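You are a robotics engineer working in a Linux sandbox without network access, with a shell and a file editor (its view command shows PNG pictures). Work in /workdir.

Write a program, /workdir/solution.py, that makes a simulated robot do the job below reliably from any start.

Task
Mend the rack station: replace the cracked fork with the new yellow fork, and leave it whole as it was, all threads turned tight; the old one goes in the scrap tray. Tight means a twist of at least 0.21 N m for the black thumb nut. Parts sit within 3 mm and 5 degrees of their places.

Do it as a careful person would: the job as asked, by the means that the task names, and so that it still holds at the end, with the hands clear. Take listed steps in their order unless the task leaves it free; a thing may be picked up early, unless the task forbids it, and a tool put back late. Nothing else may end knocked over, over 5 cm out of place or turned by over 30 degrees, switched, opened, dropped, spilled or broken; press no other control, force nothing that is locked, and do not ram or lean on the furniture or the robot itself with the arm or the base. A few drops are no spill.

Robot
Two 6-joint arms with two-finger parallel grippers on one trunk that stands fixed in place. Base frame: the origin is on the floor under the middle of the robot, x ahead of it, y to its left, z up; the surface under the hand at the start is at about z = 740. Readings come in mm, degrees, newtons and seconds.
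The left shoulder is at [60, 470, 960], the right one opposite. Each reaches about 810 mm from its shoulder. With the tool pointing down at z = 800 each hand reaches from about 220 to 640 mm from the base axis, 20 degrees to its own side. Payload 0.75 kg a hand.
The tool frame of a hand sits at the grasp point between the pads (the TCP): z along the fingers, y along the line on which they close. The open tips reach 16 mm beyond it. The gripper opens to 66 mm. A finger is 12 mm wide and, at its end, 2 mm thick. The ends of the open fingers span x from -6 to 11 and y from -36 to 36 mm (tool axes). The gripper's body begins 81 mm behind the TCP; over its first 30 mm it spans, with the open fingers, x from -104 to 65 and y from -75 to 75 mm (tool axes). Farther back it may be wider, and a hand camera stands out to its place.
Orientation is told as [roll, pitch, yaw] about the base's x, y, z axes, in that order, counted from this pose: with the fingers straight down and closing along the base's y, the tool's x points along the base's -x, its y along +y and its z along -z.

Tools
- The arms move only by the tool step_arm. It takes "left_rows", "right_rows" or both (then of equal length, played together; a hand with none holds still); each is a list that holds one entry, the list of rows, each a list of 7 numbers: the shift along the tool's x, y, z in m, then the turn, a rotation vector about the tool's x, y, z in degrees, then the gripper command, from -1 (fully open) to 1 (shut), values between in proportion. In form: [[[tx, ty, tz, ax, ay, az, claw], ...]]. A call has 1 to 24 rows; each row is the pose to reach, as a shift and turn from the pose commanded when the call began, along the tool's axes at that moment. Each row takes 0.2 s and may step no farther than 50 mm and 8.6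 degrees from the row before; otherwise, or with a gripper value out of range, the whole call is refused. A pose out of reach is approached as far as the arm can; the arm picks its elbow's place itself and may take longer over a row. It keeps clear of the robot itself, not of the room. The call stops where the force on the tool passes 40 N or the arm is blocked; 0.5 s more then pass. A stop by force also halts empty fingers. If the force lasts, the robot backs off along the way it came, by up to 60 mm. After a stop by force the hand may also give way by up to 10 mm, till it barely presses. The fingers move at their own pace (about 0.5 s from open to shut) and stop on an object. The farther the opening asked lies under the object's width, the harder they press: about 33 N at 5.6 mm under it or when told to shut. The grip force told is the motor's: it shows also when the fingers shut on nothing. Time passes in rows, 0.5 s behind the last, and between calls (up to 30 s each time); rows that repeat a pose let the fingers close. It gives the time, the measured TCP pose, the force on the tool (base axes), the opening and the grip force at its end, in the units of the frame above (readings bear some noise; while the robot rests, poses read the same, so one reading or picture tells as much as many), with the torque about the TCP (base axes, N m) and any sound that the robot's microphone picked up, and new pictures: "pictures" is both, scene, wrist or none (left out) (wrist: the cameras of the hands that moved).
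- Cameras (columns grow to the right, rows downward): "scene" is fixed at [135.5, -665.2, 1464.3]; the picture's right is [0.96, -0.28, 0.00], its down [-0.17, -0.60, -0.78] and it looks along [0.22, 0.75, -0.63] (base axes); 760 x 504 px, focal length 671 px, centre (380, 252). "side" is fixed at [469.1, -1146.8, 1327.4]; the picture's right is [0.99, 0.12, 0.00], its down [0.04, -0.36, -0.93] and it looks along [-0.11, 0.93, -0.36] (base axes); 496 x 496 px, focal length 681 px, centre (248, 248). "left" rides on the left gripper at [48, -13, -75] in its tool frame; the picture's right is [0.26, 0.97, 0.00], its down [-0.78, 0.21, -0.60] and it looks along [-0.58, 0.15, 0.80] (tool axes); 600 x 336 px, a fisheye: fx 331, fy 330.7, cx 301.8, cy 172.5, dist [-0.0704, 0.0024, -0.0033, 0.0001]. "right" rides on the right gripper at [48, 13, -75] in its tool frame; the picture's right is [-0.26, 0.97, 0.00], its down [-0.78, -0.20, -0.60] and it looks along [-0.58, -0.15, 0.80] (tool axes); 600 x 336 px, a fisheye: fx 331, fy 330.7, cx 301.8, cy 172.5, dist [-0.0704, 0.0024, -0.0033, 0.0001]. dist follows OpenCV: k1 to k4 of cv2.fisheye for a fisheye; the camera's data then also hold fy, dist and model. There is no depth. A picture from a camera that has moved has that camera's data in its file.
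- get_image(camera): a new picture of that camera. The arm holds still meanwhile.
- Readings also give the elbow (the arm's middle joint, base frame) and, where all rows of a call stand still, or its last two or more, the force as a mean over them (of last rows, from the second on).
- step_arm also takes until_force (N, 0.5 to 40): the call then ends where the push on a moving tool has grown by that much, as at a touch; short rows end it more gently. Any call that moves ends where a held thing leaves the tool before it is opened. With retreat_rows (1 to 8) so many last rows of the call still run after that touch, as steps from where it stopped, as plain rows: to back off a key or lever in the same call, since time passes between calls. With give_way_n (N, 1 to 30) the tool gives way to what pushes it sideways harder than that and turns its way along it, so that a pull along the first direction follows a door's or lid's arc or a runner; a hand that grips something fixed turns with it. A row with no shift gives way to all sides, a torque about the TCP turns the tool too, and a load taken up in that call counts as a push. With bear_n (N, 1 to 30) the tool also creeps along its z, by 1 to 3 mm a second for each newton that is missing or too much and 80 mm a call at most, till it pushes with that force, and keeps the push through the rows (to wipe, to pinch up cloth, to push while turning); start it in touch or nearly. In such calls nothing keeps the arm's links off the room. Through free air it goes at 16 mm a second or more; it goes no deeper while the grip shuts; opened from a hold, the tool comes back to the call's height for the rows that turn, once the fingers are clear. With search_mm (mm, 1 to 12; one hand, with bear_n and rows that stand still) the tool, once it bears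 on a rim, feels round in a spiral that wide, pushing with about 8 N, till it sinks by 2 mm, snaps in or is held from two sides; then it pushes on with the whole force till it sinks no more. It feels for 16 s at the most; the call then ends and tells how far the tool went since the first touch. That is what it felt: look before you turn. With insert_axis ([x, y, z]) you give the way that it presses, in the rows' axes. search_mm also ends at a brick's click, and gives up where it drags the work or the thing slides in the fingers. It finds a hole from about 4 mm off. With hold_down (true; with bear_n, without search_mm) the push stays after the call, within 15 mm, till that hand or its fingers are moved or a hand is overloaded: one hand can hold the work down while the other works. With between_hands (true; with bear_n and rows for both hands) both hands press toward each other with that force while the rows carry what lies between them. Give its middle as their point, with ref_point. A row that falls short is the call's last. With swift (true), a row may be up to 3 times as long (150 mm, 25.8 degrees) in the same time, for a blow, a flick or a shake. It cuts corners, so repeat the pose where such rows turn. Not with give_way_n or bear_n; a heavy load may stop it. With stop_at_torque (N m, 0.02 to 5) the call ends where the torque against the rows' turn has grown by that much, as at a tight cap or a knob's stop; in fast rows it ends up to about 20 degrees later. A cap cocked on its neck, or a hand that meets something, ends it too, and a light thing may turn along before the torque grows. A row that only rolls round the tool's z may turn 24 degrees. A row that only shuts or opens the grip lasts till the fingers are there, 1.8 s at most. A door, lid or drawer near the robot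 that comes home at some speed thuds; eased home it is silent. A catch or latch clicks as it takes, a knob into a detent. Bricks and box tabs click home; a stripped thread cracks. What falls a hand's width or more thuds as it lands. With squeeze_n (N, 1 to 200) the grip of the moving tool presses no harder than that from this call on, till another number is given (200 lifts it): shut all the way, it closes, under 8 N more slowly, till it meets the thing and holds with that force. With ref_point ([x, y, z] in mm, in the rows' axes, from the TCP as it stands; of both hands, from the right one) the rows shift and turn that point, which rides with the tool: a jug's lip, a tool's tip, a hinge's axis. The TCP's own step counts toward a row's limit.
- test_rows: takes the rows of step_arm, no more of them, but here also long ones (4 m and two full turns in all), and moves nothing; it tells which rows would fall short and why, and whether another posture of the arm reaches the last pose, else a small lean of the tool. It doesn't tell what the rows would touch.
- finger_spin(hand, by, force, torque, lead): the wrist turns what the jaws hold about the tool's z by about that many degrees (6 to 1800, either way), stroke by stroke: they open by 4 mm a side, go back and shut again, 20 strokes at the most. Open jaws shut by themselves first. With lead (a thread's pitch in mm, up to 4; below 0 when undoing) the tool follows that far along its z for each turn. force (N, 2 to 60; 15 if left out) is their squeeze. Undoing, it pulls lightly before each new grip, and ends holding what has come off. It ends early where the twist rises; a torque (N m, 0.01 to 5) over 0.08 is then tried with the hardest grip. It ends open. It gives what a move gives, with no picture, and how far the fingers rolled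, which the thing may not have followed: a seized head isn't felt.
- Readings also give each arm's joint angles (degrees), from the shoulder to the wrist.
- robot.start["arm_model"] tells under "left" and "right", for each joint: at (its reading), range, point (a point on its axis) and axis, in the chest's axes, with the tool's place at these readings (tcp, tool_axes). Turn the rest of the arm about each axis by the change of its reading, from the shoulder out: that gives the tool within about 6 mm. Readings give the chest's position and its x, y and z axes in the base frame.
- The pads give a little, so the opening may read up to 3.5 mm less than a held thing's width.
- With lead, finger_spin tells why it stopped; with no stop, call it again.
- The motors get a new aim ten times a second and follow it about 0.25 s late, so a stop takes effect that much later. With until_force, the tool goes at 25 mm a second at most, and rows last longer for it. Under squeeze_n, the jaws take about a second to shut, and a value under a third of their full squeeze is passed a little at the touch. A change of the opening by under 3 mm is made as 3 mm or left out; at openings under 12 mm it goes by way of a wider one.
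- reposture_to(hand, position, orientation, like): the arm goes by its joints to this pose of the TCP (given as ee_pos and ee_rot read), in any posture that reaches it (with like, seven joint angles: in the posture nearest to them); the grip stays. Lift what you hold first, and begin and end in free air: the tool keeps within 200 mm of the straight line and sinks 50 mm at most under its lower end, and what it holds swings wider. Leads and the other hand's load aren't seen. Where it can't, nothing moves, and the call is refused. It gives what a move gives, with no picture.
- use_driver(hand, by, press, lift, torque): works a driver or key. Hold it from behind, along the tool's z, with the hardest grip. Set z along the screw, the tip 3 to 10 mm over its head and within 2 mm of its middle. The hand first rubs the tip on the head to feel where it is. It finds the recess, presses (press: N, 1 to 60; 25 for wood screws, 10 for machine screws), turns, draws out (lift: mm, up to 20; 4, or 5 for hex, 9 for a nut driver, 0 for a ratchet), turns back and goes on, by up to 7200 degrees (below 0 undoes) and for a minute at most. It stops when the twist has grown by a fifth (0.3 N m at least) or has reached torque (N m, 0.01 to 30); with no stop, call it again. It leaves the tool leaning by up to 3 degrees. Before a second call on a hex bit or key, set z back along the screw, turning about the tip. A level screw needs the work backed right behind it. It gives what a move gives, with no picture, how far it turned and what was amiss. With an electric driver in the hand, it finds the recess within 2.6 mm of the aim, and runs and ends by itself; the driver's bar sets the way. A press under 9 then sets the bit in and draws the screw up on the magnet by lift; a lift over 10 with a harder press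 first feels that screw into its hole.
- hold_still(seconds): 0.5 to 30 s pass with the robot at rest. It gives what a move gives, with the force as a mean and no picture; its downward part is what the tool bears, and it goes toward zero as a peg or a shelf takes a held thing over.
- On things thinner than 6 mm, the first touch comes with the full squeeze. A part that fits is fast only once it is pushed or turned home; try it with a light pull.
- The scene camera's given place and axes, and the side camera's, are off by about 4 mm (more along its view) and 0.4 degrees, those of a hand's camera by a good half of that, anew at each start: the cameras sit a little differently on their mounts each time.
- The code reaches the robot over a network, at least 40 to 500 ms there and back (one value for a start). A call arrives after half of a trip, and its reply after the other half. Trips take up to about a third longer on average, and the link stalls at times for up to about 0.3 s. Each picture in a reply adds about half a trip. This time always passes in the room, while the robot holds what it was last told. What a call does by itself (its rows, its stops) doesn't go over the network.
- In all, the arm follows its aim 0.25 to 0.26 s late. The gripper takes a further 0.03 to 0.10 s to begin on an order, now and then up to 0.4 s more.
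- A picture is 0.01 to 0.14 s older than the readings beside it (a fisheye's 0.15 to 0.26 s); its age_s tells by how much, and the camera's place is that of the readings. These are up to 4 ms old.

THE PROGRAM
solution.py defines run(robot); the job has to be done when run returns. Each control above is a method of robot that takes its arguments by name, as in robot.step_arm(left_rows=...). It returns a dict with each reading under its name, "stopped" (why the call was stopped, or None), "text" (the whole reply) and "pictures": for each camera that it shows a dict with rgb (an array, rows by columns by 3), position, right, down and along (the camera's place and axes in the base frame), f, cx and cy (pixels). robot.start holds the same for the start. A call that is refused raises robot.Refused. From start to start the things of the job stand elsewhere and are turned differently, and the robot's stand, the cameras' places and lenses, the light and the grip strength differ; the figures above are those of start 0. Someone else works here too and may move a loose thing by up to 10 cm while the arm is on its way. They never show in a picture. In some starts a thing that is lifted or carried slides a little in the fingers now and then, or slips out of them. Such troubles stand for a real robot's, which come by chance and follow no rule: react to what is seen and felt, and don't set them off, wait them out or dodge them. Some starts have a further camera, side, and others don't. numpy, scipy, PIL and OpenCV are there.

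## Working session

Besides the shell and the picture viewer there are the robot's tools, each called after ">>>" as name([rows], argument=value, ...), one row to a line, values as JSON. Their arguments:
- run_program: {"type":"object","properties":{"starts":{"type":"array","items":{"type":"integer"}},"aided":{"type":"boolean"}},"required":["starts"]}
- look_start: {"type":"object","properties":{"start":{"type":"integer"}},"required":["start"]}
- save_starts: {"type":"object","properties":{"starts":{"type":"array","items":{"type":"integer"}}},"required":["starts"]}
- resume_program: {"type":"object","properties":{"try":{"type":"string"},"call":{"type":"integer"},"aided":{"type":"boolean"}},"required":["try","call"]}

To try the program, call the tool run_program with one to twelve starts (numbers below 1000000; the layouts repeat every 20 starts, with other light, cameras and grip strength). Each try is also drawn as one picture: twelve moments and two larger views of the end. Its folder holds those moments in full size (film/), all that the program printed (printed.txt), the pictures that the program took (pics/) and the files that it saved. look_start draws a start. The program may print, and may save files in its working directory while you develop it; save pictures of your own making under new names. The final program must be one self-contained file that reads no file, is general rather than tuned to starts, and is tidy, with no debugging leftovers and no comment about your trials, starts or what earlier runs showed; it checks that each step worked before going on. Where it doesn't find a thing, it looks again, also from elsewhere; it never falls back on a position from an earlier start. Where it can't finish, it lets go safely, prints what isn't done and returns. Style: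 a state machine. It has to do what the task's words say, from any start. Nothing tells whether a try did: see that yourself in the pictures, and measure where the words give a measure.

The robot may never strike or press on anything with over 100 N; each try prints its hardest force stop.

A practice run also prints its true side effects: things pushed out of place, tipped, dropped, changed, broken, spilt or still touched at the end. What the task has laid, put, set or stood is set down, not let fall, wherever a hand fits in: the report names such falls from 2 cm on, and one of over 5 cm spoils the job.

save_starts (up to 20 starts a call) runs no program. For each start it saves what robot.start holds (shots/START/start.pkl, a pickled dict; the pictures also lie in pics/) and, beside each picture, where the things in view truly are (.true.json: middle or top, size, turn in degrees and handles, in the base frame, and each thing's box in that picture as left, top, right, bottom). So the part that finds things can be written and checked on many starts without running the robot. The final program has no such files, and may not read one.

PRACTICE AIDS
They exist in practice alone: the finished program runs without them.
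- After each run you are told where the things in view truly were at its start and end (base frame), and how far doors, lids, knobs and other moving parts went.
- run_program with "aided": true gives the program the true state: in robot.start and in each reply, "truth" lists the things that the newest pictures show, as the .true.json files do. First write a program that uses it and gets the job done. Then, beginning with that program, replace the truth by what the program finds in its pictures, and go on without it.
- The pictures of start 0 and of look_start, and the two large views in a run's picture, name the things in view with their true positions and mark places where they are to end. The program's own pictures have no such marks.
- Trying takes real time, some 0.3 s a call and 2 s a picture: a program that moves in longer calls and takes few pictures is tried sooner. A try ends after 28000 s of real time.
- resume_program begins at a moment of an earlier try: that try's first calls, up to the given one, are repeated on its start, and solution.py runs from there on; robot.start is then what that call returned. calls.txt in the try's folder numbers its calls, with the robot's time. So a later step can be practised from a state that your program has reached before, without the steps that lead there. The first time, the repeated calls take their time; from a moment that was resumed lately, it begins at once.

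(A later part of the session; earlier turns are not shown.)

```bash
cd /workdir && ls dev && wc -l dev/p*.py && cat dev/opts.py
```

```text
ba0.py
bak
base.py
base0.py
cal1.pkl
calfinger.py
calfork.py
calh2.py
calholder.py
calstation.py
dr.sh
dry.py
ev.sh
evalfind.py
evalset.py
hev.py
hev2.py
hev3.py
holder_items.pkl
hset.pkl
hset.py
ims.py
kin0.py
lint.py
mc.py
mk.sh
mkset.py
model0.py
mont.py
o.sh
old
opts.py
ov.py
p1_geom.py
p2_shapes.py
p3_parts.py
p4_view.py
p5_arm.py
p65_kit.py
p6_room.py
p75_find.py
p7_plan.py
p8_job.py
parmodel.py
pics.py
r.sh
rec.py
samp.py
samples.pkl
sev.pkl
sev.py
sev2.py
sev3.py
sub.py
sv.py
t.py
tr.py
vis0.py
worlds.pkl
x1.py
x2.py
xdrop.py
xdrop1.py
xh.py
    97 dev/p1_geom.py
   138 dev/p2_shapes.py
   136 dev/p3_parts.py
   280 dev/p4_view.py
   305 dev/p5_arm.py
   156 dev/p65_kit.py
   106 dev/p6_room.py
   145 dev/p75_find.py
   231 dev/p7_plan.py
   637 dev/p8_job.py
    75 dev/parmodel.py
     6 dev/pics.py
  2312 total
RESUME=None; VERB=False; LOUD=''.split(',')
def EXP(J):
    def probe(J,tag):
        ts=[]; arm=J.move.arm; J.take_nut_anew(STROKE_END-60); t0=arm.twist; rest=float(arm.resistance)
        for _ in range(9): arm.roll(-3); ts.append((round(arm.twist-t0),round(-float(arm.resistance),2)))
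        say('  BREAK',tag,J.move.part.name,'rest %.2f'%rest,ts)
    old=Job.unscrew; seen=[]
    def un(J):
        if len(seen)<2: seen.append(1); probe(J,'first'); return old(J)
        probe(J,'end'); J.withdraw(); seen.append(1)
        return State.DONE if len(seen)==4 else nxt(J,J.kit.nuts[0])
    def nxt(J,nut):
        J.move=Planner(nut,J.kit,J.arms,J.station,J.ground).fetch(Place.TABLE); return State.APPROACH
    oc=Job.choose
    def ch(J):
        if len(seen)==2 and J.kit.new_fork.place is Place.SEAT and all(n.tight and n.place is Place.SEAT for n in J.kit.nuts): return nxt(J,J.kit.nuts[1])
        return oc(J)
    Job.unscrew=un; Job.choose=ch; J.run()
```

```bash
cd /workdir && cat dev/p8_job.py
```

```text
# --------------------------------------------------------------------------
# The job
# --------------------------------------------------------------------------

State = Enum("State", "SURVEY CHOOSE SEARCH APPROACH UNSCREW GRASP SET_DOWN LOWER_ON RUN_DOWN TIGHTEN SLIDE_IN INSPECT "
                      "RECOVER RETIRE DONE")

PITCH = 1.25
STROKE_END = 160.0
GROOVE_PLAY = 2.0
GROOVE_FEELS = np.array([(0, 0), (-2, 0), (2, 0), (0, 1.5), (0, -1.5), (-3.5, 0), (3.5, 0)], float)
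FIRST_GAP = 1.2
TOUCH_TWIST = 0.14
TIGHT_TWIST = 0.36
MAX_SETBACKS = 25
DEAD_END_SETBACKS = 9
WIDE_LOOK = dict(distance=260, lean=0)
NEAR_LOOK = dict(distance=180, lean=28)


def flat_doubt(shift, yaw):
    return spread(shift, shift, 0.05, 0.05, 0.05, yaw)


class Job:
    """The state machine. Each state's method does its step, checks it, and names the next state."""

    def __init__(self, robot):
        self.robot = robot
        self.arms = [Arm(robot, "left"), Arm(robot, "right")]
        self.kit = Kit()
        self.station = None
        self.ground = UNSEEN_GROUND
        self.move = None
        self.held = None
        self.setbacks = 0

    def run(self, state=State.SURVEY):
        while state is not State.DONE:
            try:
                state = getattr(self, state.name.lower())()
            except (Setback, self.robot.Refused, np.linalg.LinAlgError) as trouble:
                print(f"{state.name.lower()}: {trouble}")
                self.setbacks += DEAD_END_SETBACKS if isinstance(trouble, DeadEnd) else 1
                state = State.DONE if state is State.RETIRE else State.RECOVER

    # Seeing.

    def things(self, *but):
        return [] if self.station is None else [(BASE, self.station)] + self.kit.things(*but)

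    def relief(self):
        """The heights to keep above. A lost part may stand anywhere on the table, or where it last was."""
        lost = [part for part in self.kit.those(Place.LOST) if part.at is not None]
        floor = TABLE_Z + max((part.top + 8 for part in lost), default=0)
        things = self.things() + [(part.shape, part.at) for part in lost]
        return Relief(np.maximum(self.ground, np.float32(floor)), things)

    def load_of(self, arm):
        """The part in this hand, if any."""
        if self.move and self.move.arm is arm and self.move.part.place is Place.HAND:
            return self.move.part
        return None

    def look(self, arm):
        """Takes a hand's picture, checks how its load sits, and takes its bearings on the station."""
        view = arm.look()
        load = self.load_of(arm)
        if load:
            self.watch_load(arm, view, load)
            view.blockers.append((load.shape, inv(arm.mount) @ self.held))
        if self.station is not None:
            firm = [part for part in self.kit.those(Place.SEAT) if part.tight]
            group = [(BASE, pose())] + [(part.shape, inv(self.station) @ part.at) for part in firm]
            arm.sight(view, group, self.station, others=self.kit.things(*firm), least=0.4)
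        return view

    def watch_load(self, arm, view, load):
        """Follows a part that slides in the fingers; the holder may also roll between them."""
        pivot = inv(self.held) @ TIPS
        group, guess = [(load.shape, inv(pivot))], inv(arm.mount) @ TIPS
        roll = np.r_[0, 0, 0, pivot[2, :3]] * (2.0 if load.shape is HOLDER else 0.0)
        others = seen_from(arm.camera, self.things())
        still, slid = (locate(view, group, guess, turned_doubt(spread(*sigmas) + np.outer(roll, roll), guess), others)
                       for sigmas in ((0.3, 0.3, 0.3, 0.3, 0.5, 0.3), (3.5, 0.6, 3.5, 1, 6, 1)))
        fit = slid if slid.score > still.score + 0.06 else still
        if fit.score > 0.42:
            self.held = arm.mount @ fit.at @ inv(pivot)

    def confirm(self, arm, view, part, shift=6.0, least=0.5):
        """Measures anew where a part is that no hand holds. Tells whether it is there, as far as the view shows."""
        doubt = flat_doubt(shift, 0.05 if not part.period else 3.0 if part.shape is HOLDER else shift)
        if part.place is Place.ASTRAY:
            doubt = spread(*[shift / 2] * 6)
        centring = pose(part.shape.middle)
        at, fit = arm.sight(view, [(part.shape, inv(centring))], part.at @ centring, doubt, self.things(part), least)
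        if at is not None:
            part.at = at @ inv(centring)
        return at is not None or fit.count < 12

    def is_missing(self, part, sights, least=0.5):
        """Whether a part ought to show well in one of the sights, and shows in none."""
        fits = [locate(view, part.group, inv(camera) @ part.at, turned_doubt(PLACE_DOUBT, inv(camera)),
                       seen_from(camera, self.things(part))) for view, camera in sights]
        return max((fit.score for fit in fits if fit.count >= 25), default=1) < least

    def review(self, sights):
        """Gives up for lost the parts that are missing in these sights."""
        for part in self.kit.those(Place.SEAT, Place.TABLE, Place.TRAY, Place.ASTRAY):
            if self.is_missing(part, sights):
                part.place = Place.LOST

    @staticmethod
    def lose(part, what):
        part.place = Place.LOST
        raise Setback(f"{part.name} {what}")

    def far_sights(self):
        """Pictures of the whole table from ever more places, each with its camera's pose."""
        view = View(self.robot.get_image(camera="scene")["pictures"]["scene"])
        yield view, view.told
        for shift in ((0, 0, 0), (70, -110, -30), (40, 60, -50)):
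            for arm in self.arms:
                self.park(arm, shift)
                yield self.look(arm), arm.camera
                self.park(arm)

    def close_sights(self, spot, count, distance, lean):
        """Pictures of a spot from the sides that show most of it, as near to that distance and lean as may be."""
        relief, around = self.relief(), spot + np.r_[ring(18, 0, count=8), ring(9, 6, count=4)]
        arms = sorted(self.arms, key=lambda arm: abs(arm.chain.shoulder[1] - spot[1]))
        stands = []
        for yaw in (45, -45, 100, -100, 0, 145, -145):
            for less, away, arm in product((0, lean), distance + np.arange(0, 121, 20), arms):
                tool = hand_at(*spot, yaw, lean - less) @ pose(-carry(arm.mount, (0, -0.15 * away, away)))
                if relief.admits(raised(tool, -15), FULL_GAP, 10) and arm.reaches(tool, 0):
                    camera = tool @ arm.mount
                    shown = unhidden(carry(inv(camera), around), seen_from(camera, self.things())).mean()
                    stands.append((away / 400 + less / 100 - shown, arm, tool))
                    break
        for _, arm, tool in sorted(stands, key=lambda stand: stand[0])[:count]:
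            self.park(self.other(arm))
            self.travel(arm, tool)
            yield self.look(arm), arm.camera

    def sweep(self, spot):
        """Sights of the table: around this spot, then of all of it from afar, then piece by piece."""
        spot = np.r_[spot[:2], TABLE_Z + 20]
        yield from self.close_sights(spot, 2, **WIDE_LOOK)
        for arm in self.arms:
            self.park(arm)
        yield from islice(self.far_sights(), 3)
        pieces = carry(self.station, sheet(-160, 50, -260, 220, 20, 170))
        for piece in sorted(pieces, key=lambda piece: np.linalg.norm(piece - spot)):
            yield from self.close_sights(piece, 1, **WIDE_LOOK)

    def pick_out(self, view, camera, group, spots, yaws, others=(), tint=None):
        """The best fit of the group, upright anywhere on the spots: its pose and its score."""
        back = inv(camera)
        doubt = turned_doubt(spread(5, 5, 1.5, 0.7, 0.7, 5), back)
        fits = [locate(view, group, back @ at, doubt, seen_from(camera, others), tries=1)
                for at in scan(view, camera, group, spots, yaws, others, tint)]
        best = max((fit for fit in fits if fit.count > 20), key=lambda fit: fit.score, default=None)
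        if best is None:
            return None, 0.0
        at = camera @ best.at
        return upright(*at[:2, 3], TABLE_Z, yaw_of(at)), best.score

    def find(self, part, sights):
        """Looks for a part that stands on the table until a picture shows it well."""
        x, y = self.station[:2, 3]
        spots = grid(max(x - 280, STAND_FRONT), x + 80, y - 360, y + 340, 4)
        yaws = np.arange(0, part.period, 6 if part.shape is TRAY else 10)
        best, best_score = None, 0.52
        for view, camera in sights:
            at, score = self.pick_out(view, camera, part.group, spots, yaws, self.things(part), part.tint)
            if score > best_score:
                best, best_score = at, score
            if best_score > 0.68:
                break
        if best is None:
            raise DeadEnd(f"{part.name} is nowhere to be seen")
        part.place, part.at = Place.TABLE, part.alike(best)

    # Moving.

    def other(self, arm):
        return self.arms[arm is self.arms[0]]

    def go(self, arm, target, **options):
        reply = arm.go(target, **options)
        load = self.load_of(arm)
        if load and abs(arm.gap - self.move.width) > 3.5:
            load.at = arm.tool @ self.held
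            self.lose(load, "has left the hand")
        if reply["stopped"]:
            raise Setback(f"the {arm.side} arm was stopped")

    def travel(self, arm, target):
        """Goes to the target over everything in the way.

        A load is carried slowly and low. The tall holder goes step by step, for it would topple if it slid down in the
        fingers and were dragged on.
        """
        load, target = self.load_of(arm), arm.within_reach(target)
        line = [arm.tool, *arm.course(arm.tool, target, 12.0)[:-4], target]
        heights = np.array([tool[2, 3] for tool in line])
        levels = np.full(len(line), heights.min()) if load else heights
        relief = self.relief()
        points = np.r_[HAND_BODY, finger_points(arm.gap), carry(self.held, load.cloud) if load else np.zeros((0, 3))]
        for _ in range(2):
            tools = [arm.within_reach(raised(tool, rise)) for tool, rise in zip(line, levels - heights)]
            needed = [tool[2, 3] + 14 - relief.room(carry(tool, points), 16) for tool in tools]
            levels = np.maximum(levels, 4 * np.ceil(maximum_filter1d(needed, 3) / 4))
        levels = np.minimum(np.maximum.accumulate(levels), np.maximum.accumulate(levels[::-1])[::-1])
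        bends = np.flatnonzero(np.r_[True, np.abs(np.diff(levels, 2)) > 0.5, True])
        if load is self.kit.holder:
            bends = range(len(line))
        for stop in [raised(line[k], levels[k] - heights[k]) for k in bends] + [target]:
            if np.abs(between(arm.tool, arm.within_reach(stop))).max() > 4:
                self.go(arm, stop, pace=12.0 if load else 30.0)

    def park(self, arm, shift=(0, 0, 0)):
        """Takes a hand up and out to its own side, from where its camera overlooks the table."""
        side = 1 if arm.side == "left" else -1
        x, y, z = np.array([230, 330, 1030]) + shift
        middle = (450, 0) if self.station is None else self.station[:2, 3] - (60, 0)
        self.travel(arm, hand_at(x, side * y, z, np.degrees(np.arctan2(middle[1] - side * y, middle[0] - x))))

    def draw(self, shift, steps=1):
        """Draws the held part straight out by this shift, and on while the soft arm lags far behind."""
        part, arm = self.move.part, self.move.arm
        begin, length = arm.tool, np.linalg.norm(shift)
        for share in chain(np.arange(1, steps + 1) / steps, 1 + np.array([4, 8, 12]) / length):
            self.go(arm, pose(share * shift) @ begin, pace=4.0, free=False)
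            if between(begin, arm.tool)[:3] @ unit(shift) > length - 7:
                return
        self.go(arm, begin, pace=4.0, free=False)
        self.lose(part, "does not come free")

    def way_out_of_fork(self):
        """If the hand holds the holder between a fork's prongs: the shift that takes it out."""
        part = self.move.part
        x, y, z = (inv(self.station @ part.seat) @ self.move.arm.tool @ self.held)[:3, 3]
        if part.shape is HOLDER and -50 < x < 10 and abs(y) < 12 and abs(z) < 10:
            return self.station[:3, :3] @ (-70 - x, 0, 1.5)
        return None

    def holding(self, height):
        """The tool's pose that has the held part this far above its target."""
        return raised(self.move.target, height) @ inv(self.held)

    def off_target(self):
        """The step from its target to where the held part is."""
        return between(self.move.target, self.move.arm.tool @ self.held)

    def press_down(self, rest=0.0, wiggle=0.0):
        """Lowers the held part until the hand lags behind because it stands. Gives its height there."""
        for height in rest - np.array([2.5, 5, 7.5, 10, 13]):
            self.go(self.move.arm, self.holding(height), pace=1.2, free=False, wiggle=wiggle)
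            stands = self.off_target()[2]
            if stands - height > 3 and (stands < rest + 2.5 or stands - height > 10):
                break
        return stands

    def let_go(self, place):
        """Opens the hand and draws it up clear of the part. Gives a picture from there."""
        move, part = self.move, self.move.part
        at = move.arm.tool @ self.held
        floor = move.target[2, 3] + (part.rest if place is Place.SEAT else 0)
        part.at = at if place is Place.LOST else upright(*at[:2, 3], floor, yaw_of(at))
        part.place = place
        self.withdraw()
        return self.look(move.arm)

    def withdraw(self):
        arm = self.move.arm
        arm.fingers_to(self.move.opening)
        self.go(arm, drawn_up(arm.tool, self.clear_height() + 10), pace=15.0, free=False)

    def clear_height(self):
        """How far over its grip the fingertips are clear of the part's top."""
        part = self.move.part
        return carry(part.at, part.cloud)[:, 2].max() + 26 - (part.at @ self.move.grip)[2, 3]

    # States.

    def survey(self):
        kit = self.kit
        for arm in self.arms:
            self.park(arm)
        seated = [kit.old_fork, kit.bar, *kit.nuts, kit.holder]
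        group = [(BASE, pose())] + [(part.shape, part.seat) for part in seated]
        for view, camera in self.far_sights():
            at, score = self.pick_out(view, camera, group, grid(280, 640, -300, 300, 5), range(-30, 31, 10))
            if score > 0.52:
                self.station = at
                break
        else:
            raise DeadEnd("the station is nowhere to be seen")
        for part in seated:
            part.place, part.at = Place.SEAT, self.station @ part.seat
        sights = self.far_sights()
        first = list(islice(sights, 3))
        for part in (kit.tray, kit.new_fork):
            self.find(part, chain(first, sights))
        self.ground = ground_heights(first, self.things(), self.station)
        return State.CHOOSE

    def choose(self):
        kit, self.move = self.kit, None
        if self.setbacks > MAX_SETBACKS:
            return State.RETIRE
        if self.ground is UNSEEN_GROUND:
            return State.SURVEY
        if kit.those(Place.LOST):
            return State.SEARCH
        if not kit.nut_to_turn() and not kit.need():
            return State.INSPECT
        self.move = next_move(kit, self.arms, self.station, self.ground)
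        if self.move.part.place is not Place.SEAT:
            self.move.part.at = self.move.start
        return State.APPROACH

    def search(self):
        """Finds a lost part again, wherever and however it lies, unless the first looks show that more is amiss."""
        lost = self.kit.those(Place.LOST)
        for arm in self.arms:
            self.park(arm)
        if self.kit.tray in lost:
            self.find(self.kit.tray, self.far_sights())
            return State.CHOOSE
        part, last = lost[0], lost[0].at
        sweep = self.sweep(part.middle())
        first = list(islice(sweep, 2))
        self.review(first)
        if self.kit.those(Place.LOST) != lost:
            return State.CHOOSE
        finder = Finder(part, self.kit, self.station)
        sights, tried, best, best_score = [], [], None, 0.47
        for sight in chain(first, sweep):
            sights.append(sight)
            hint = finder.hint(sights, last, tried)
            if hint is not None:
                part.at = hint
                tried.append(part.middle())
                score, at = finder.identify(hint, [*self.close_sights(part.middle(), 3, **NEAR_LOOK), sight][:3])
                if score > best_score:
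                    best, best_score = at, score
                part.at = last
            if best_score > 0.62 or len(tried) > 5:
                break
        if best is None:
            raise DeadEnd(f"{part.name} is nowhere to be seen")
        finder.note(best)
        return State.CHOOSE

    def approach(self):
        """Comes down over the part with open fingers, looking at each height."""
        part, arm, grip = self.move.part, self.move.arm, self.move.grip
        self.park(self.other(arm))
        clear = self.clear_height()
        self.travel(arm, drawn_up(part.at @ grip, clear + 45))
        arm.fingers_to(self.move.opening)
        for height in (clear, 0, 0):
            view = self.look(arm)
            if part.place is Place.SEAT:
                if height and self.is_missing(part, [(view, arm.camera)], 0.4):
                    self.lose(part, "is not on its seat")
            elif not self.confirm(arm, view, part, least=0.5 if height else 0.4):
                self.lose(part, "is not where it was")
            elif np.abs(between(self.move.start, part.at)).max() > 12:
                return State.CHOOSE
            if height or arm.tool[2, 3] > (part.at @ grip)[2, 3] + 6:
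                self.go(arm, drawn_up(part.at @ grip, height), pace=10.0)
        if part.shape is NUT and part.place is Place.SEAT:
            if self.move.goal is not Place.SEAT:
                return State.UNSCREW
            return State.TIGHTEN if part.run_down else State.RUN_DOWN
        if not arm.settle(arm.within_reach(part.at @ grip), 0.9, 1.2):
            raise Setback(f"the fingers don't get around {part.name}")
        return State.GRASP

    def shut_on(self):
        self.move.arm.fingers_to(0)
        if abs(self.move.arm.gap - self.move.width) > 3.5:
            self.lose(self.move.part, "is not between the fingers")

    def grasp(self):
        part, arm = self.move.part, self.move.arm
        self.shut_on()
        self.confirm(arm, self.look(arm), part, {Place.SEAT: 0.5, Place.TABLE: 1.5, Place.ASTRAY: 4.0}[part.place], 0.4)
        self.held = inv(arm.tool) @ part.at
        rise = 16 if part.place is Place.TABLE else max(part.lift + 4, 16)
        part.place, sideways = Place.HAND, self.way_out_of_fork()
        if sideways is None:
            self.draw(rise * UP)
        else:
            self.draw(sideways, 8)
        if self.move.goal is not Place.SEAT:
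            return State.SET_DOWN
        return State.SLIDE_IN if part.shape is HOLDER else State.LOWER_ON

    def nut_height(self):
        return self.move.part.at[2, 3] - TABLE_Z - NUT_SEAT

    def take_nut_anew(self, twist):
        """Opens the fingers, turns the wrist there, measures how high the nut stands and grips it."""
        nut, arm = self.move.part, self.move.arm
        if arm.claw > 0:
            arm.fingers_to(nut.opening)
        arm.roll(twist - arm.twist, rest=3)
        view = self.look(arm)
        at, _ = arm.sight(view, nut.group, nut.at, spread(0.3, 0.3, 2.5, 1, 1, 0.05), self.things(nut))
        if at is not None:
            nut.at = raised(nut.at, 0.7 * (at[2, 3] - nut.at[2, 3]))
        tool = nut.at @ self.move.grip
        if not arm.settle(tool @ rolled(yaw_of(inv(tool) @ arm.tool)), 1.3, 2.5):
            raise Setback(f"the fingers don't get around {nut.name}")
        self.shut_on()

    def turn_nut(self, angle, **options):
        """Turns the nut, clockwise above zero, by one stroke at most. Tells whether it stopped the hand."""
        nut, arm, way = self.move.part, self.move.arm, np.sign(angle)
        if arm.claw < 1 or way * (arm.twist + angle) > STROKE_END:
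            self.take_nut_anew(-way * STROKE_END)
            if way > 0 and self.nut_height() > nut.rest - 2:
                self.go(arm, raised(arm.tool, -2), free=False)
        before = arm.twist
        reply = arm.roll(way * min(abs(angle), STROKE_END - way * before), **options)
        nut.at = raised(nut.at, min(PITCH * (before - arm.twist) / 360, nut.rest - self.nut_height()))
        return bool(reply["stopped"])

    def unscrew(self):
        nut, arm = self.move.part, self.move.arm
        nut.tight = nut.run_down = False
        for _ in range(14):
            self.turn_nut(-2 * STROKE_END)
            if self.nut_height() > nut.rest - 1.5:
                begin = arm.tool
                self.go(arm, raised(begin, 10), free=False)
                if arm.tool[2, 3] > begin[2, 3] + 4:
                    self.held, nut.place = inv(begin) @ nut.at, Place.HAND
                    self.draw(16 * UP)
                    return State.SET_DOWN
                self.go(arm, begin, free=False)
        raise Setback(f"{nut.name} does not come off")

    def set_down(self):
        """Carries the held part to its spot on the table or in the tray, and lets go of it once it stands."""
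        move, tray = self.move, self.kit.tray
        part, arm = move.part, move.arm
        self.look(arm)
        for _ in range(3):
            part.at = arm.tool @ self.held
            move.target = Planner(part, self.kit, self.arms, self.station, self.ground).put_away(move, inv(self.held))
            self.travel(arm, self.holding(50 if move.goal is Place.TRAY else 30))
            view = self.look(arm)
            if move.goal is not Place.TRAY:
                break
            before = tray.at
            if not self.confirm(arm, view, tray):
                self.find(tray, chain([(view, arm.camera)], self.far_sights()))
            move.target = tray.at @ inv(before) @ move.target
            if np.abs(between(before, tray.at)).max() < 10:
                break
        self.go(arm, self.holding(14), pace=8.0)
        self.look(arm)
        self.go(arm, self.holding(6), pace=2.0)
        if not -10 < self.press_down() < 6:
            if move.goal is Place.TABLE:
                self.ground = np.maximum(self.ground, tops([(part.shape, move.target)]))
            raise Setback(f"{part.name} does not come to stand")
        if move.lay is not None:
            self.setbacks += 1
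            self.let_go(Place.LOST)
        elif not self.confirm(arm, self.let_go(move.goal), part):
            self.lose(part, "is not where it was put")
        return State.CHOOSE

    def lower_on(self):
        """Threads the part onto its pins or studs."""
        part, arm, seat = self.move.part, self.move.arm, self.move.target
        self.travel(arm, self.holding(part.lead + 24))
        self.look(arm)
        for attempt in range(12):
            self.go(arm, self.holding(part.lead + 12), pace=5.0)
            self.look(arm)
            self.go(arm, self.holding(part.lead + 4), pace=1.5)
            if np.linalg.norm(self.off_target()[:2]) > 1.5 and attempt % 3 < 2:
                continue
            self.go(arm, self.holding(part.lead - 6), pace=0.55, free=False, wiggle=0.2 + 0.02 * attempt)
            self.look(arm)
            if self.off_target()[2] < part.lead - 2.8:
                break
        else:
            raise Setback(f"{part.name} does not go on")
        if self.press_down(part.rest, wiggle=0.15) > part.rest + 3:
            raise Setback(f"{part.name} sticks on its way down")
        part.tight = part.run_down = False
        view = self.let_go(Place.SEAT)
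        part.at = raised(seat, part.rest)
        if not self.confirm(arm, view, part, 0.7):
            self.lose(part, "is not on its seat")
        part.tight = part.shape is not NUT
        return State.CHOOSE

    def run_down(self):
        """Runs a nut down to just short of the bar, which rocks on the fork if one nut bears on it alone."""
        nut = self.move.part
        second = any(other.run_down for other in self.kit.nuts)
        for _ in range(18):
            rest = self.nut_height() - (-1.5 if second else FIRST_GAP)
            if rest < 0.2:
                break
            if self.turn_nut(360 * rest / PITCH, stop_at_torque=TOUCH_TWIST):
                self.turn_nut(-130)
                if self.nut_height() < 2.5:
                    break
        else:
            raise Setback(f"{nut.name} does not run down")
        nut.run_down = True
        self.withdraw()
        return State.CHOOSE

    def tighten(self):
        """Turns a nut down on the bar, then on in small steps until two readings in a row tell that it is tight."""
        nut, arm = self.move.part, self.move.arm
        if not any(self.turn_nut(160, pace=8.0, stop_at_torque=TOUCH_TWIST) for _ in range(7)):
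            raise Setback(f"{nut.name} does not come to bear")
        for _ in range(5):
            twists = [0.0]
            while len(twists) < 14 and arm.gap > nut.width - 1.5:
                self.turn_nut(5 if twists[-1] < 0.25 else 3)
                twists.append(arm.resistance)
                if min(twists[-2:]) > TIGHT_TWIST - 0.03 and np.mean(twists[-2:]) > TIGHT_TWIST:
                    nut.tight, nut.at = True, self.station @ nut.seat
                    self.withdraw()
                    return State.CHOOSE
            self.take_nut_anew(wrap(arm.twist - 70, 180))
        raise Setback(f"{nut.name} does not get tight")

    def slide_in(self):
        """Slides the holder's groove into the fork, feeling sideways and up and down where it doesn't go."""
        part, arm, fork = self.move.part, self.move.arm, self.kit.new_fork
        seat = self.move.target = fork.at @ inv(fork.seat) @ part.seat
        groove = np.array([0, 0, GROOVE_PLAY])

        def tool(x, side=0.0, height=0.0):
            return seat @ pose(groove + (x, side, height)) @ inv(self.held)

        def where():
            return (inv(seat) @ arm.tool @ self.held)[:3, 3] - groove

        def push_home():
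            feels, wish, trim = iter(GROOVE_FEELS), np.zeros(2), np.zeros(2)
            while where()[0] < -1.5:
                before = where()[0]
                self.go(arm, tool(min(before + 11, 6), *wish + trim), pace=0.9, free=False, wiggle=0.15)
                trim = np.clip(trim + 0.6 * (wish - where()[1:]), -3, 3)
                if where()[0] < min(before + 4, -1.5):
                    wish = next(feels, None)
                    if wish is None:
                        return False
                    self.go(arm, tool(where()[0] - 4, *wish + trim), pace=1.5, free=False)
            return True

        self.travel(arm, tool(-70, 0, 10))
        self.look(arm)
        for _ in range(3):
            self.go(arm, tool(-46), pace=4.0)
            self.look(arm)
            arm.settle(tool(-38), 1.2, 1.0)
            if push_home():
                break
        else:
            raise Setback(f"{part.name} does not go into the fork")
        self.look(arm)
        self.go(arm, tool(4), pace=1.0, free=False, wiggle=0.15)
        self.press_down()
        part.tight = False
        seen = self.confirm(arm, self.let_go(Place.SEAT), part, 2.0)
        off = between(seat, part.at)
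        if not seen or np.linalg.norm(off[:2]) > 2.5 or abs(off[5]) > 4:
            self.lose(part, "is not on its seat")
        part.tight = True
        return State.CHOOSE

    def inspect(self):
        """Looks over the finished work."""
        spots = carry(self.station, (-30, 0, BAR_SEAT)), self.kit.old_fork.middle() + 10 * UP
        self.review([*self.close_sights(spots[0], 2, **WIDE_LOOK), *self.close_sights(spots[1], 1, **WIDE_LOOK)])
        if self.kit.those(Place.LOST):
            raise Setback("a part is not where it was put")
        return State.RETIRE

    def recover(self):
        """Draws the hand back from where things went wrong. What it holds is put down, to be taken anew."""
        move = self.move
        if self.setbacks > MAX_SETBACKS + 2:
            return State.RETIRE
        if move is None:
            return State.CHOOSE
        part, arm = move.part, move.arm
        part.failures += 1
        if part.place is not Place.HAND:
            arm.fingers_to(move.opening)
            self.go(arm, drawn_up(arm.tool, 50), pace=10.0, free=False)
            return State.CHOOSE
        sideways = self.way_out_of_fork()
        if sideways is not None:
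            self.go(arm, pose(sideways) @ arm.tool, pace=4.0, free=False)
        self.go(arm, raised(arm.tool, 40), pace=4.0, free=False)
        move.goal, move.target = Place.TABLE, move.start
        return State.SET_DOWN

    def retire(self):
        """Tells what is left undone, lets down what is still held, and takes the hands clear."""
        for part, goal in self.kit.undone():
            print(f"not done: {part.name} is not {'in the scrap tray' if goal is Place.TRAY else 'on its seat'}")
        for nut in self.kit.nuts:
            if not nut.tight:
                print(f"not done: {nut.name} is not tight")
        if self.move:
            part, arm = self.move.part, self.move.arm
            if part.place is Place.HAND:
                fall = self.relief().room(carry(arm.tool @ self.held, part.cloud), 0)
                arm.go(raised(arm.tool, -max(fall, 0)), pace=4.0, free=False)
                part.place, part.at = Place.LOST, arm.tool @ self.held
            arm.fingers_to(self.move.opening)
        for arm in self.arms:
            self.park(arm)
        return State.DONE


def run(robot):
    Job(robot).run()
```

```bash
cd /workdir && cat dev/p5_arm.py
```

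```text
# --------------------------------------------------------------------------
# The arms
# --------------------------------------------------------------------------

TOOL_LENGTH = 199.75
FULL_REACH = 604.5
WRIST_REACH = 601.0
FULL_GAP = 66.0
PLAY = np.array([0.32, 0.8, 0.42, 0.09, 0.17, 0.36])
SAG = np.array([0.0, -0.03, -0.8, -0.1, 0.35, 0.0])
STRETCH_SAG = np.array([0.0, -0.36, 0.58, 0.0, -0.3, 0.0])
JOINT_MARGIN = np.array([5.0, 5.0, 5.0, 5.0, 5.0, 9.0])
LEAST_WRIST_BEND = 11.0
SOFT_LANDING = (8, 15, 15, 12, 9, 6, 4, 3, 2, 1.5, 1, 0.5, 0.2, 0, 0)
TIPS = pose((0, 0, 13))
WANDER = np.array([1.0, 1.0, 1.0, 0.4, 0.4, 0.4])
MOUNT_DOUBT = spread(2, 2, 2.5, 0.25, 0.25, 0.25)


class Chain:
    """An arm's six joints."""

    def __init__(self, model, chest):
        used = [k for k, axis in enumerate(model["axis"]) if any(axis)]
        self.used = used
        self.rest = np.array(model["at"], float)[used]
        self.limits = np.array(model["range"], float)[used]
        self.limits[4, 0] = LEAST_WRIST_BEND
        self.axes = unit(np.array(model["axis"], float)[used] @ chest[:3, :3].T)
        self.points = carry(chest, np.array(model["point"], float)[used])
        u, _, v = np.linalg.svd(np.array(model["tool_axes"], float).T)
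        self.tool = chest @ pose(model["tcp"], u @ v)
        self.shoulder = self.points[1]
        self.clockwise = np.sign(self.axes[5] @ self.tool[:3, 2])

    def forward(self, joints):
        """The tool's pose, and how it is nudged by a degree of each joint."""
        link = np.eye(4)
        axes, points = [], []
        for axis, point, swing in zip(self.axes, self.points, turn(self.axes * (joints - self.rest)[:, None])):
            axes.append(link[:3, :3] @ axis)
            points.append(carry(link, point))
            link = link @ pose(point - swing @ point, swing)
        tool = link @ self.tool
        return tool, np.r_[np.radians(1) * np.cross(axes, tool[:3, 3] - points).T, np.array(axes).T]

    def seed(self, target):
        """Joint angles in the usual posture, with the shoulder and the wrist turned toward the target."""
        joints = self.rest.copy()
        before, after = self.tool[:2, 3] - self.shoulder[:2], target[:2, 3] - self.shoulder[:2]
        joints[0] += np.sign(self.axes[0][2]) * wrap(np.degrees(np.arctan2(*after[::-1]) - np.arctan2(*before[::-1])))
        joints[5] += self.clockwise * yaw_of(inv(self.forward(joints)[0]) @ target)
        return joints

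    def solve(self, target, joints):
        joints = np.array(joints, float)
        wrist = target[:3, 3] - TOOL_LENGTH * target[:3, 2] - self.shoulder
        target = pose(-unit(wrist) * max(np.linalg.norm(wrist) - FULL_REACH, 0)) @ target
        for _ in range(40):
            tool, jacobian = self.forward(joints)
            miss = between(tool, target)
            if np.abs(miss).max() < 0.003:
                break
            step = np.linalg.solve(jacobian.T @ jacobian + 1e-5 * np.eye(6), jacobian.T @ miss)
            joints += step * min(1, 15 / np.abs(step).max())
            joints[2] = max(joints[2], 14.0)
        return joints

    def stretch(self, tool):
        return np.linalg.norm(tool[:3, 3] - TOOL_LENGTH * tool[:3, 2] - self.shoulder)


class Arm:
    """One arm. Poses given to it are true ones; it allows for its own misreading and its joints' friction."""

    def __init__(self, robot, side):
        self.robot, self.side = robot, side
        start = robot.start
        u, _, v = np.linalg.svd(np.array(start["chest axes"], float).T)
        self.chain = Chain(start["arm_model"][side], pose(start["chest position"], u @ v))
        self.absorb(start)
        self.aim = self.read.copy()
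        self.claw = -1.0
        self.sag = SAG.copy()
        self.lead = np.zeros(6)
        self.bias = np.zeros(18)
        self.bias_doubt = spread(1.5, 1, 1, 2.5, 2.5, 2, 10, 10, 3, 1, 1, 1.5, *WANDER)
        self.last_seen = self.read.copy()
        view = View(start["pictures"][side])
        self.mount = inv(locate(view, fingers(self.gap), inv(view.told) @ self.read, MOUNT_DOUBT).at)

    def absorb(self, reply):
        def value(name):
            return reply[f"{self.side}_{name}"]

        self.read = pose(value("ee_pos"), Rotation.from_euler("xyz", value("ee_rot"), degrees=True).as_matrix() @ DOWN)
        self.joints = self.chain.solve(self.read, np.array(value("joint angles"), float)[self.chain.used])
        self.gap, self.torque = value("finger_gap"), np.array(value("torque"), float)

    # What the arm reads against where it is.

    def bias_map(self, joints):
        return np.c_[self.chain.forward(joints)[1], np.eye(6), np.eye(6)]

    @property
    def tool(self):
        return nudge(self.read, self.bias_map(self.joints) @ self.bias)

    @property
    def camera(self):
        return self.tool @ self.mount

    def as_read(self, target):
        read, joints = target, self.chain.seed(target)
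        for _ in range(3):
            joints = self.chain.solve(read, joints)
            read = nudge(target, -self.bias_map(joints) @ self.bias)
        return read

    def wander(self):
        """Lets the local part of the misreading fade with the way travelled."""
        step = between(self.last_seen, self.read)
        kept = np.exp(-(1.0 + np.linalg.norm(step[:3]) + np.linalg.norm(step[3:])) / 150)
        fade = np.r_[np.ones(12), np.full(6, kept)]
        self.bias *= fade
        self.bias_doubt *= np.outer(fade, fade)
        self.bias_doubt[12:, 12:] += (1 - kept ** 2) * spread(*WANDER)
        self.last_seen = self.read.copy()

    def tool_doubt(self):
        mapping = self.bias_map(self.joints)
        return mapping @ self.bias_doubt @ mapping.T

    def learn(self, tool, doubt):
        """Takes in that the tool is at this pose, which leaves this doubt."""
        mapping = self.bias_map(self.joints)
        before = self.tool_doubt()
        gain = self.bias_doubt @ mapping.T @ np.linalg.inv(before)
        self.bias = self.bias + gain @ (between(self.read, tool) - mapping @ self.bias)
        self.bias_doubt = self.bias_doubt - gain @ (before - doubt) @ gain.T

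    # Seeing.

    def look(self):
        view = View(self.robot.get_image(camera=self.side)["pictures"][self.side])
        view.blockers = seen_from(self.mount, fingers(self.gap))
        self.wander()
        return view

    def sight(self, view, group, at, doubt=np.zeros((6, 6)), others=(), least=0.5):
        """Finds a group near the pose at, and learns from that where the tool is. Gives its pose and the fit."""
        tool, own = self.tool, self.tool_doubt()
        back = inv(self.camera)
        turned = np.kron(np.eye(2), back[:3, :3])
        lever = np.eye(6)
        lever[:3, 3:] = np.radians(1) * np.cross(np.eye(3), at[:3, 3] - tool[:3, 3]).T
        moved = -turned @ lever
        prior = moved @ own @ moved.T + turned @ doubt @ turned.T
        fit = locate(view, group, back @ at, prior, seen_from(self.camera, others))
        if fit.score < least:
            return None, fit
        known = np.linalg.inv(prior)
        at = nudge(at, doubt @ turned.T @ known @ between(back @ at, fit.at))
        gain = own @ moved.T @ known
        self.learn(at @ inv(self.mount @ fit.at), own - gain @ (prior - fit.doubt) @ gain.T)
        return at, fit

    # Moving.

    def within_reach(self, target, lift=0.0):
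        """The target, leant about the fingertips as little as lets the arm reach it and a lift above it."""
        high = raised(target, lift)
        spare = WRIST_REACH + self.chain.stretch(high) - self.chain.stretch(self.as_read(high))
        axis = unit(np.cross(target[:3, 3] - self.chain.shoulder, UP))
        for lean in np.arange(0, 45, 0.5):
            leant = nudge(target @ TIPS, np.r_[0, 0, 0, lean * axis]) @ inv(TIPS)
            if self.chain.stretch(raised(leant, lift)) <= spare:
                break
        return leant

    def joints_at(self, read):
        joints = self.chain.solve(read, self.chain.seed(read))
        joints[5] = wrap(joints[5])
        return joints

    def reaches(self, target, lift):
        """Whether the target and a lift above it lie within the arm's length and its joints' ranges."""
        if self.chain.stretch(raised(target, lift)) > WRIST_REACH + 25:
            return False
        read = self.as_read(raised(target, lift))
        joints = self.joints_at(read)
        low, high = self.chain.limits.T + JOINT_MARGIN * np.array([[1], [-1]])
        return self.chain.stretch(read) <= WRIST_REACH + 1 and bool(np.all((joints > low) & (joints < high)))

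    def send(self, aims, **options):
        """Plays commanded poses as rows."""
        rows = []
        for aim in aims:
            step = inv(self.aim) @ aim
            rows.append([*map(float, step[:3, 3] / 1000), *map(float, turn_of(step)), float(self.claw)])
        reply = self.robot.step_arm(**{f"{self.side}_rows": [rows]}, **options)
        self.absorb(reply)
        self.aim = self.read if reply["stopped"] or "out of reach" in reply["text"] else aims[-1]
        return reply

    def play_joints(self, path):
        """Plays commanded joint angles, in as many rows and calls as they need."""
        aims, last = [], self.aim
        for joints in path:
            step = between(last, self.chain.forward(joints)[0])
            count = int(max(np.linalg.norm(step[:3]) / 48, np.linalg.norm(step[3:]) / 8.2)) + 1
            aims += [nudge(last, step * (k + 1) / count) for k in range(count)]
            last = aims[-1]
        for k in range(0, len(aims), 24):
            reply = self.send(aims[k:k + 24])
            if self.aim is self.read:
                break
        return reply

    def follow(self, way, free=True, fade=1.0):
        """Goes through these joint angles, each joint led by its friction's play; free moves teach the sag."""
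        begin, path = self.joints, []
        for before, joints in zip([begin, *way], way):
            self.lead = np.clip(fade * self.lead + (joints - before) / 0.1, -1, 1)
            path.append(joints + self.sag + STRETCH_SAG / np.sin(np.radians(joints[2] / 2)) + self.lead * PLAY)
        reply = self.play_joints(path)
        if free and not reply["stopped"]:
            short = way[-1] - self.joints
            self.sag += 0.5 * short / max(1.0, np.abs(short).max() / 1.5)
        return reply

    def course(self, begin, end, pace):
        """Read poses on the straight way, with the wrist turning the way that its range allows, and staying bent."""
        first, last = self.joints_at(begin), self.joints_at(end)
        twist = self.chain.clockwise * (last[5] - first[5])
        step = between(begin, end @ rolled(-twist))
        count = int(max(np.linalg.norm(step[:3]) / pace, np.linalg.norm(step[3:] + twist * end[:3, 2]) / 7)) + 1
        shares = [*np.arange(1, count) / count, 1 - 0.4 / count, 1 - 0.1 / count, 1, 1]
        if abs(last[3] - first[3]) > 45:
            return [pose(begin[:3, 3] + share * step[:3], self.chain.forward(first + share * (last - first))[0][:3, :3])
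                    for share in shares]
        return [nudge(begin, step * share) @ rolled(twist * share) for share in shares]

    def way_through(self, reads):
        way = [self.joints]
        for read in reads:
            way.append(self.chain.solve(read, way[-1]))
        return way[1:]

    def go(self, target, pace=30.0, free=True, wiggle=0.0):
        """Goes straight to the target by pace a row, the wrist circling by wiggle degrees on the way."""
        way = self.way_through(self.course(self.read, self.as_read(self.within_reach(target)), pace))
        for k in range(len(way) - 3):
            way[k] = way[k] + wiggle * np.array([0, 0, 0, np.cos(1.1 * k), np.sin(1.1 * k), 2 * np.sin(0.7 * k)])
        return self.follow(way, free)

    def settle(self, target, flat, height):
        """Lands on the target anew until it is met within flat and height, which widen try by try. Tells if it is."""
        goal = self.as_read(target)
        for slack in (1, 1, 1.2, 1.4, 1.7, 2.0, 2.3, 2.6):
            miss = between(self.read, goal) / slack
            if np.linalg.norm(miss[:2]) <= flat and abs(miss[2]) <= height and np.abs(miss[3:]).max() <= flat:
                return True
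            self.follow(self.way_through(raised(goal, rise) for rise in SOFT_LANDING), fade=0.8)
        return False

    @property
    def twist(self):
        """Where the wrist stands in its range, clockwise from above."""
        return self.chain.clockwise * self.joints[5]

    def roll(self, angle, pace=23.0, rest=0, **options):
        """Turns the wrist alone, clockwise from above for angles above zero, and rests for so many rows."""
        count = int(abs(angle) / pace) + 1
        aims = [self.aim @ rolled(angle * (k + 1) / count) for k in range(count)]
        reply = self.send(aims + aims[-1:] * rest, **options)
        if reply["stopped"]:
            self.follow([self.joints], free=False)
        return reply

    @property
    def resistance(self):
        """The torque against a clockwise turn of the wrist."""
        return -self.torque @ self.read[:3, 2]

    def fingers_to(self, gap, **options):
        self.claw = 1 - 2 * gap / FULL_GAP
        return self.send([self.aim] * 2, **options)


def hand_at(x, y, z, yaw, lean=0.0):
    """The tool pointing down, its fingers swung by lean away from its camera's side."""
    return upright(x, y, z, yaw) @ tipped(-lean) @ pose(matrix=DOWN)


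def pinch_at(x, y, z, yaw, lean=0.0):
    """The same, with the middle of the fingertips at that place."""
    return hand_at(x, y, z, yaw, lean) @ pose((-3.5, 0, -14))


def drawn_up(tool, height):
    """The tool moved upward along the faces of its fingers."""
    return pose(height * unit(UP - tool[2, 1] * tool[:3, 1])) @ tool
```

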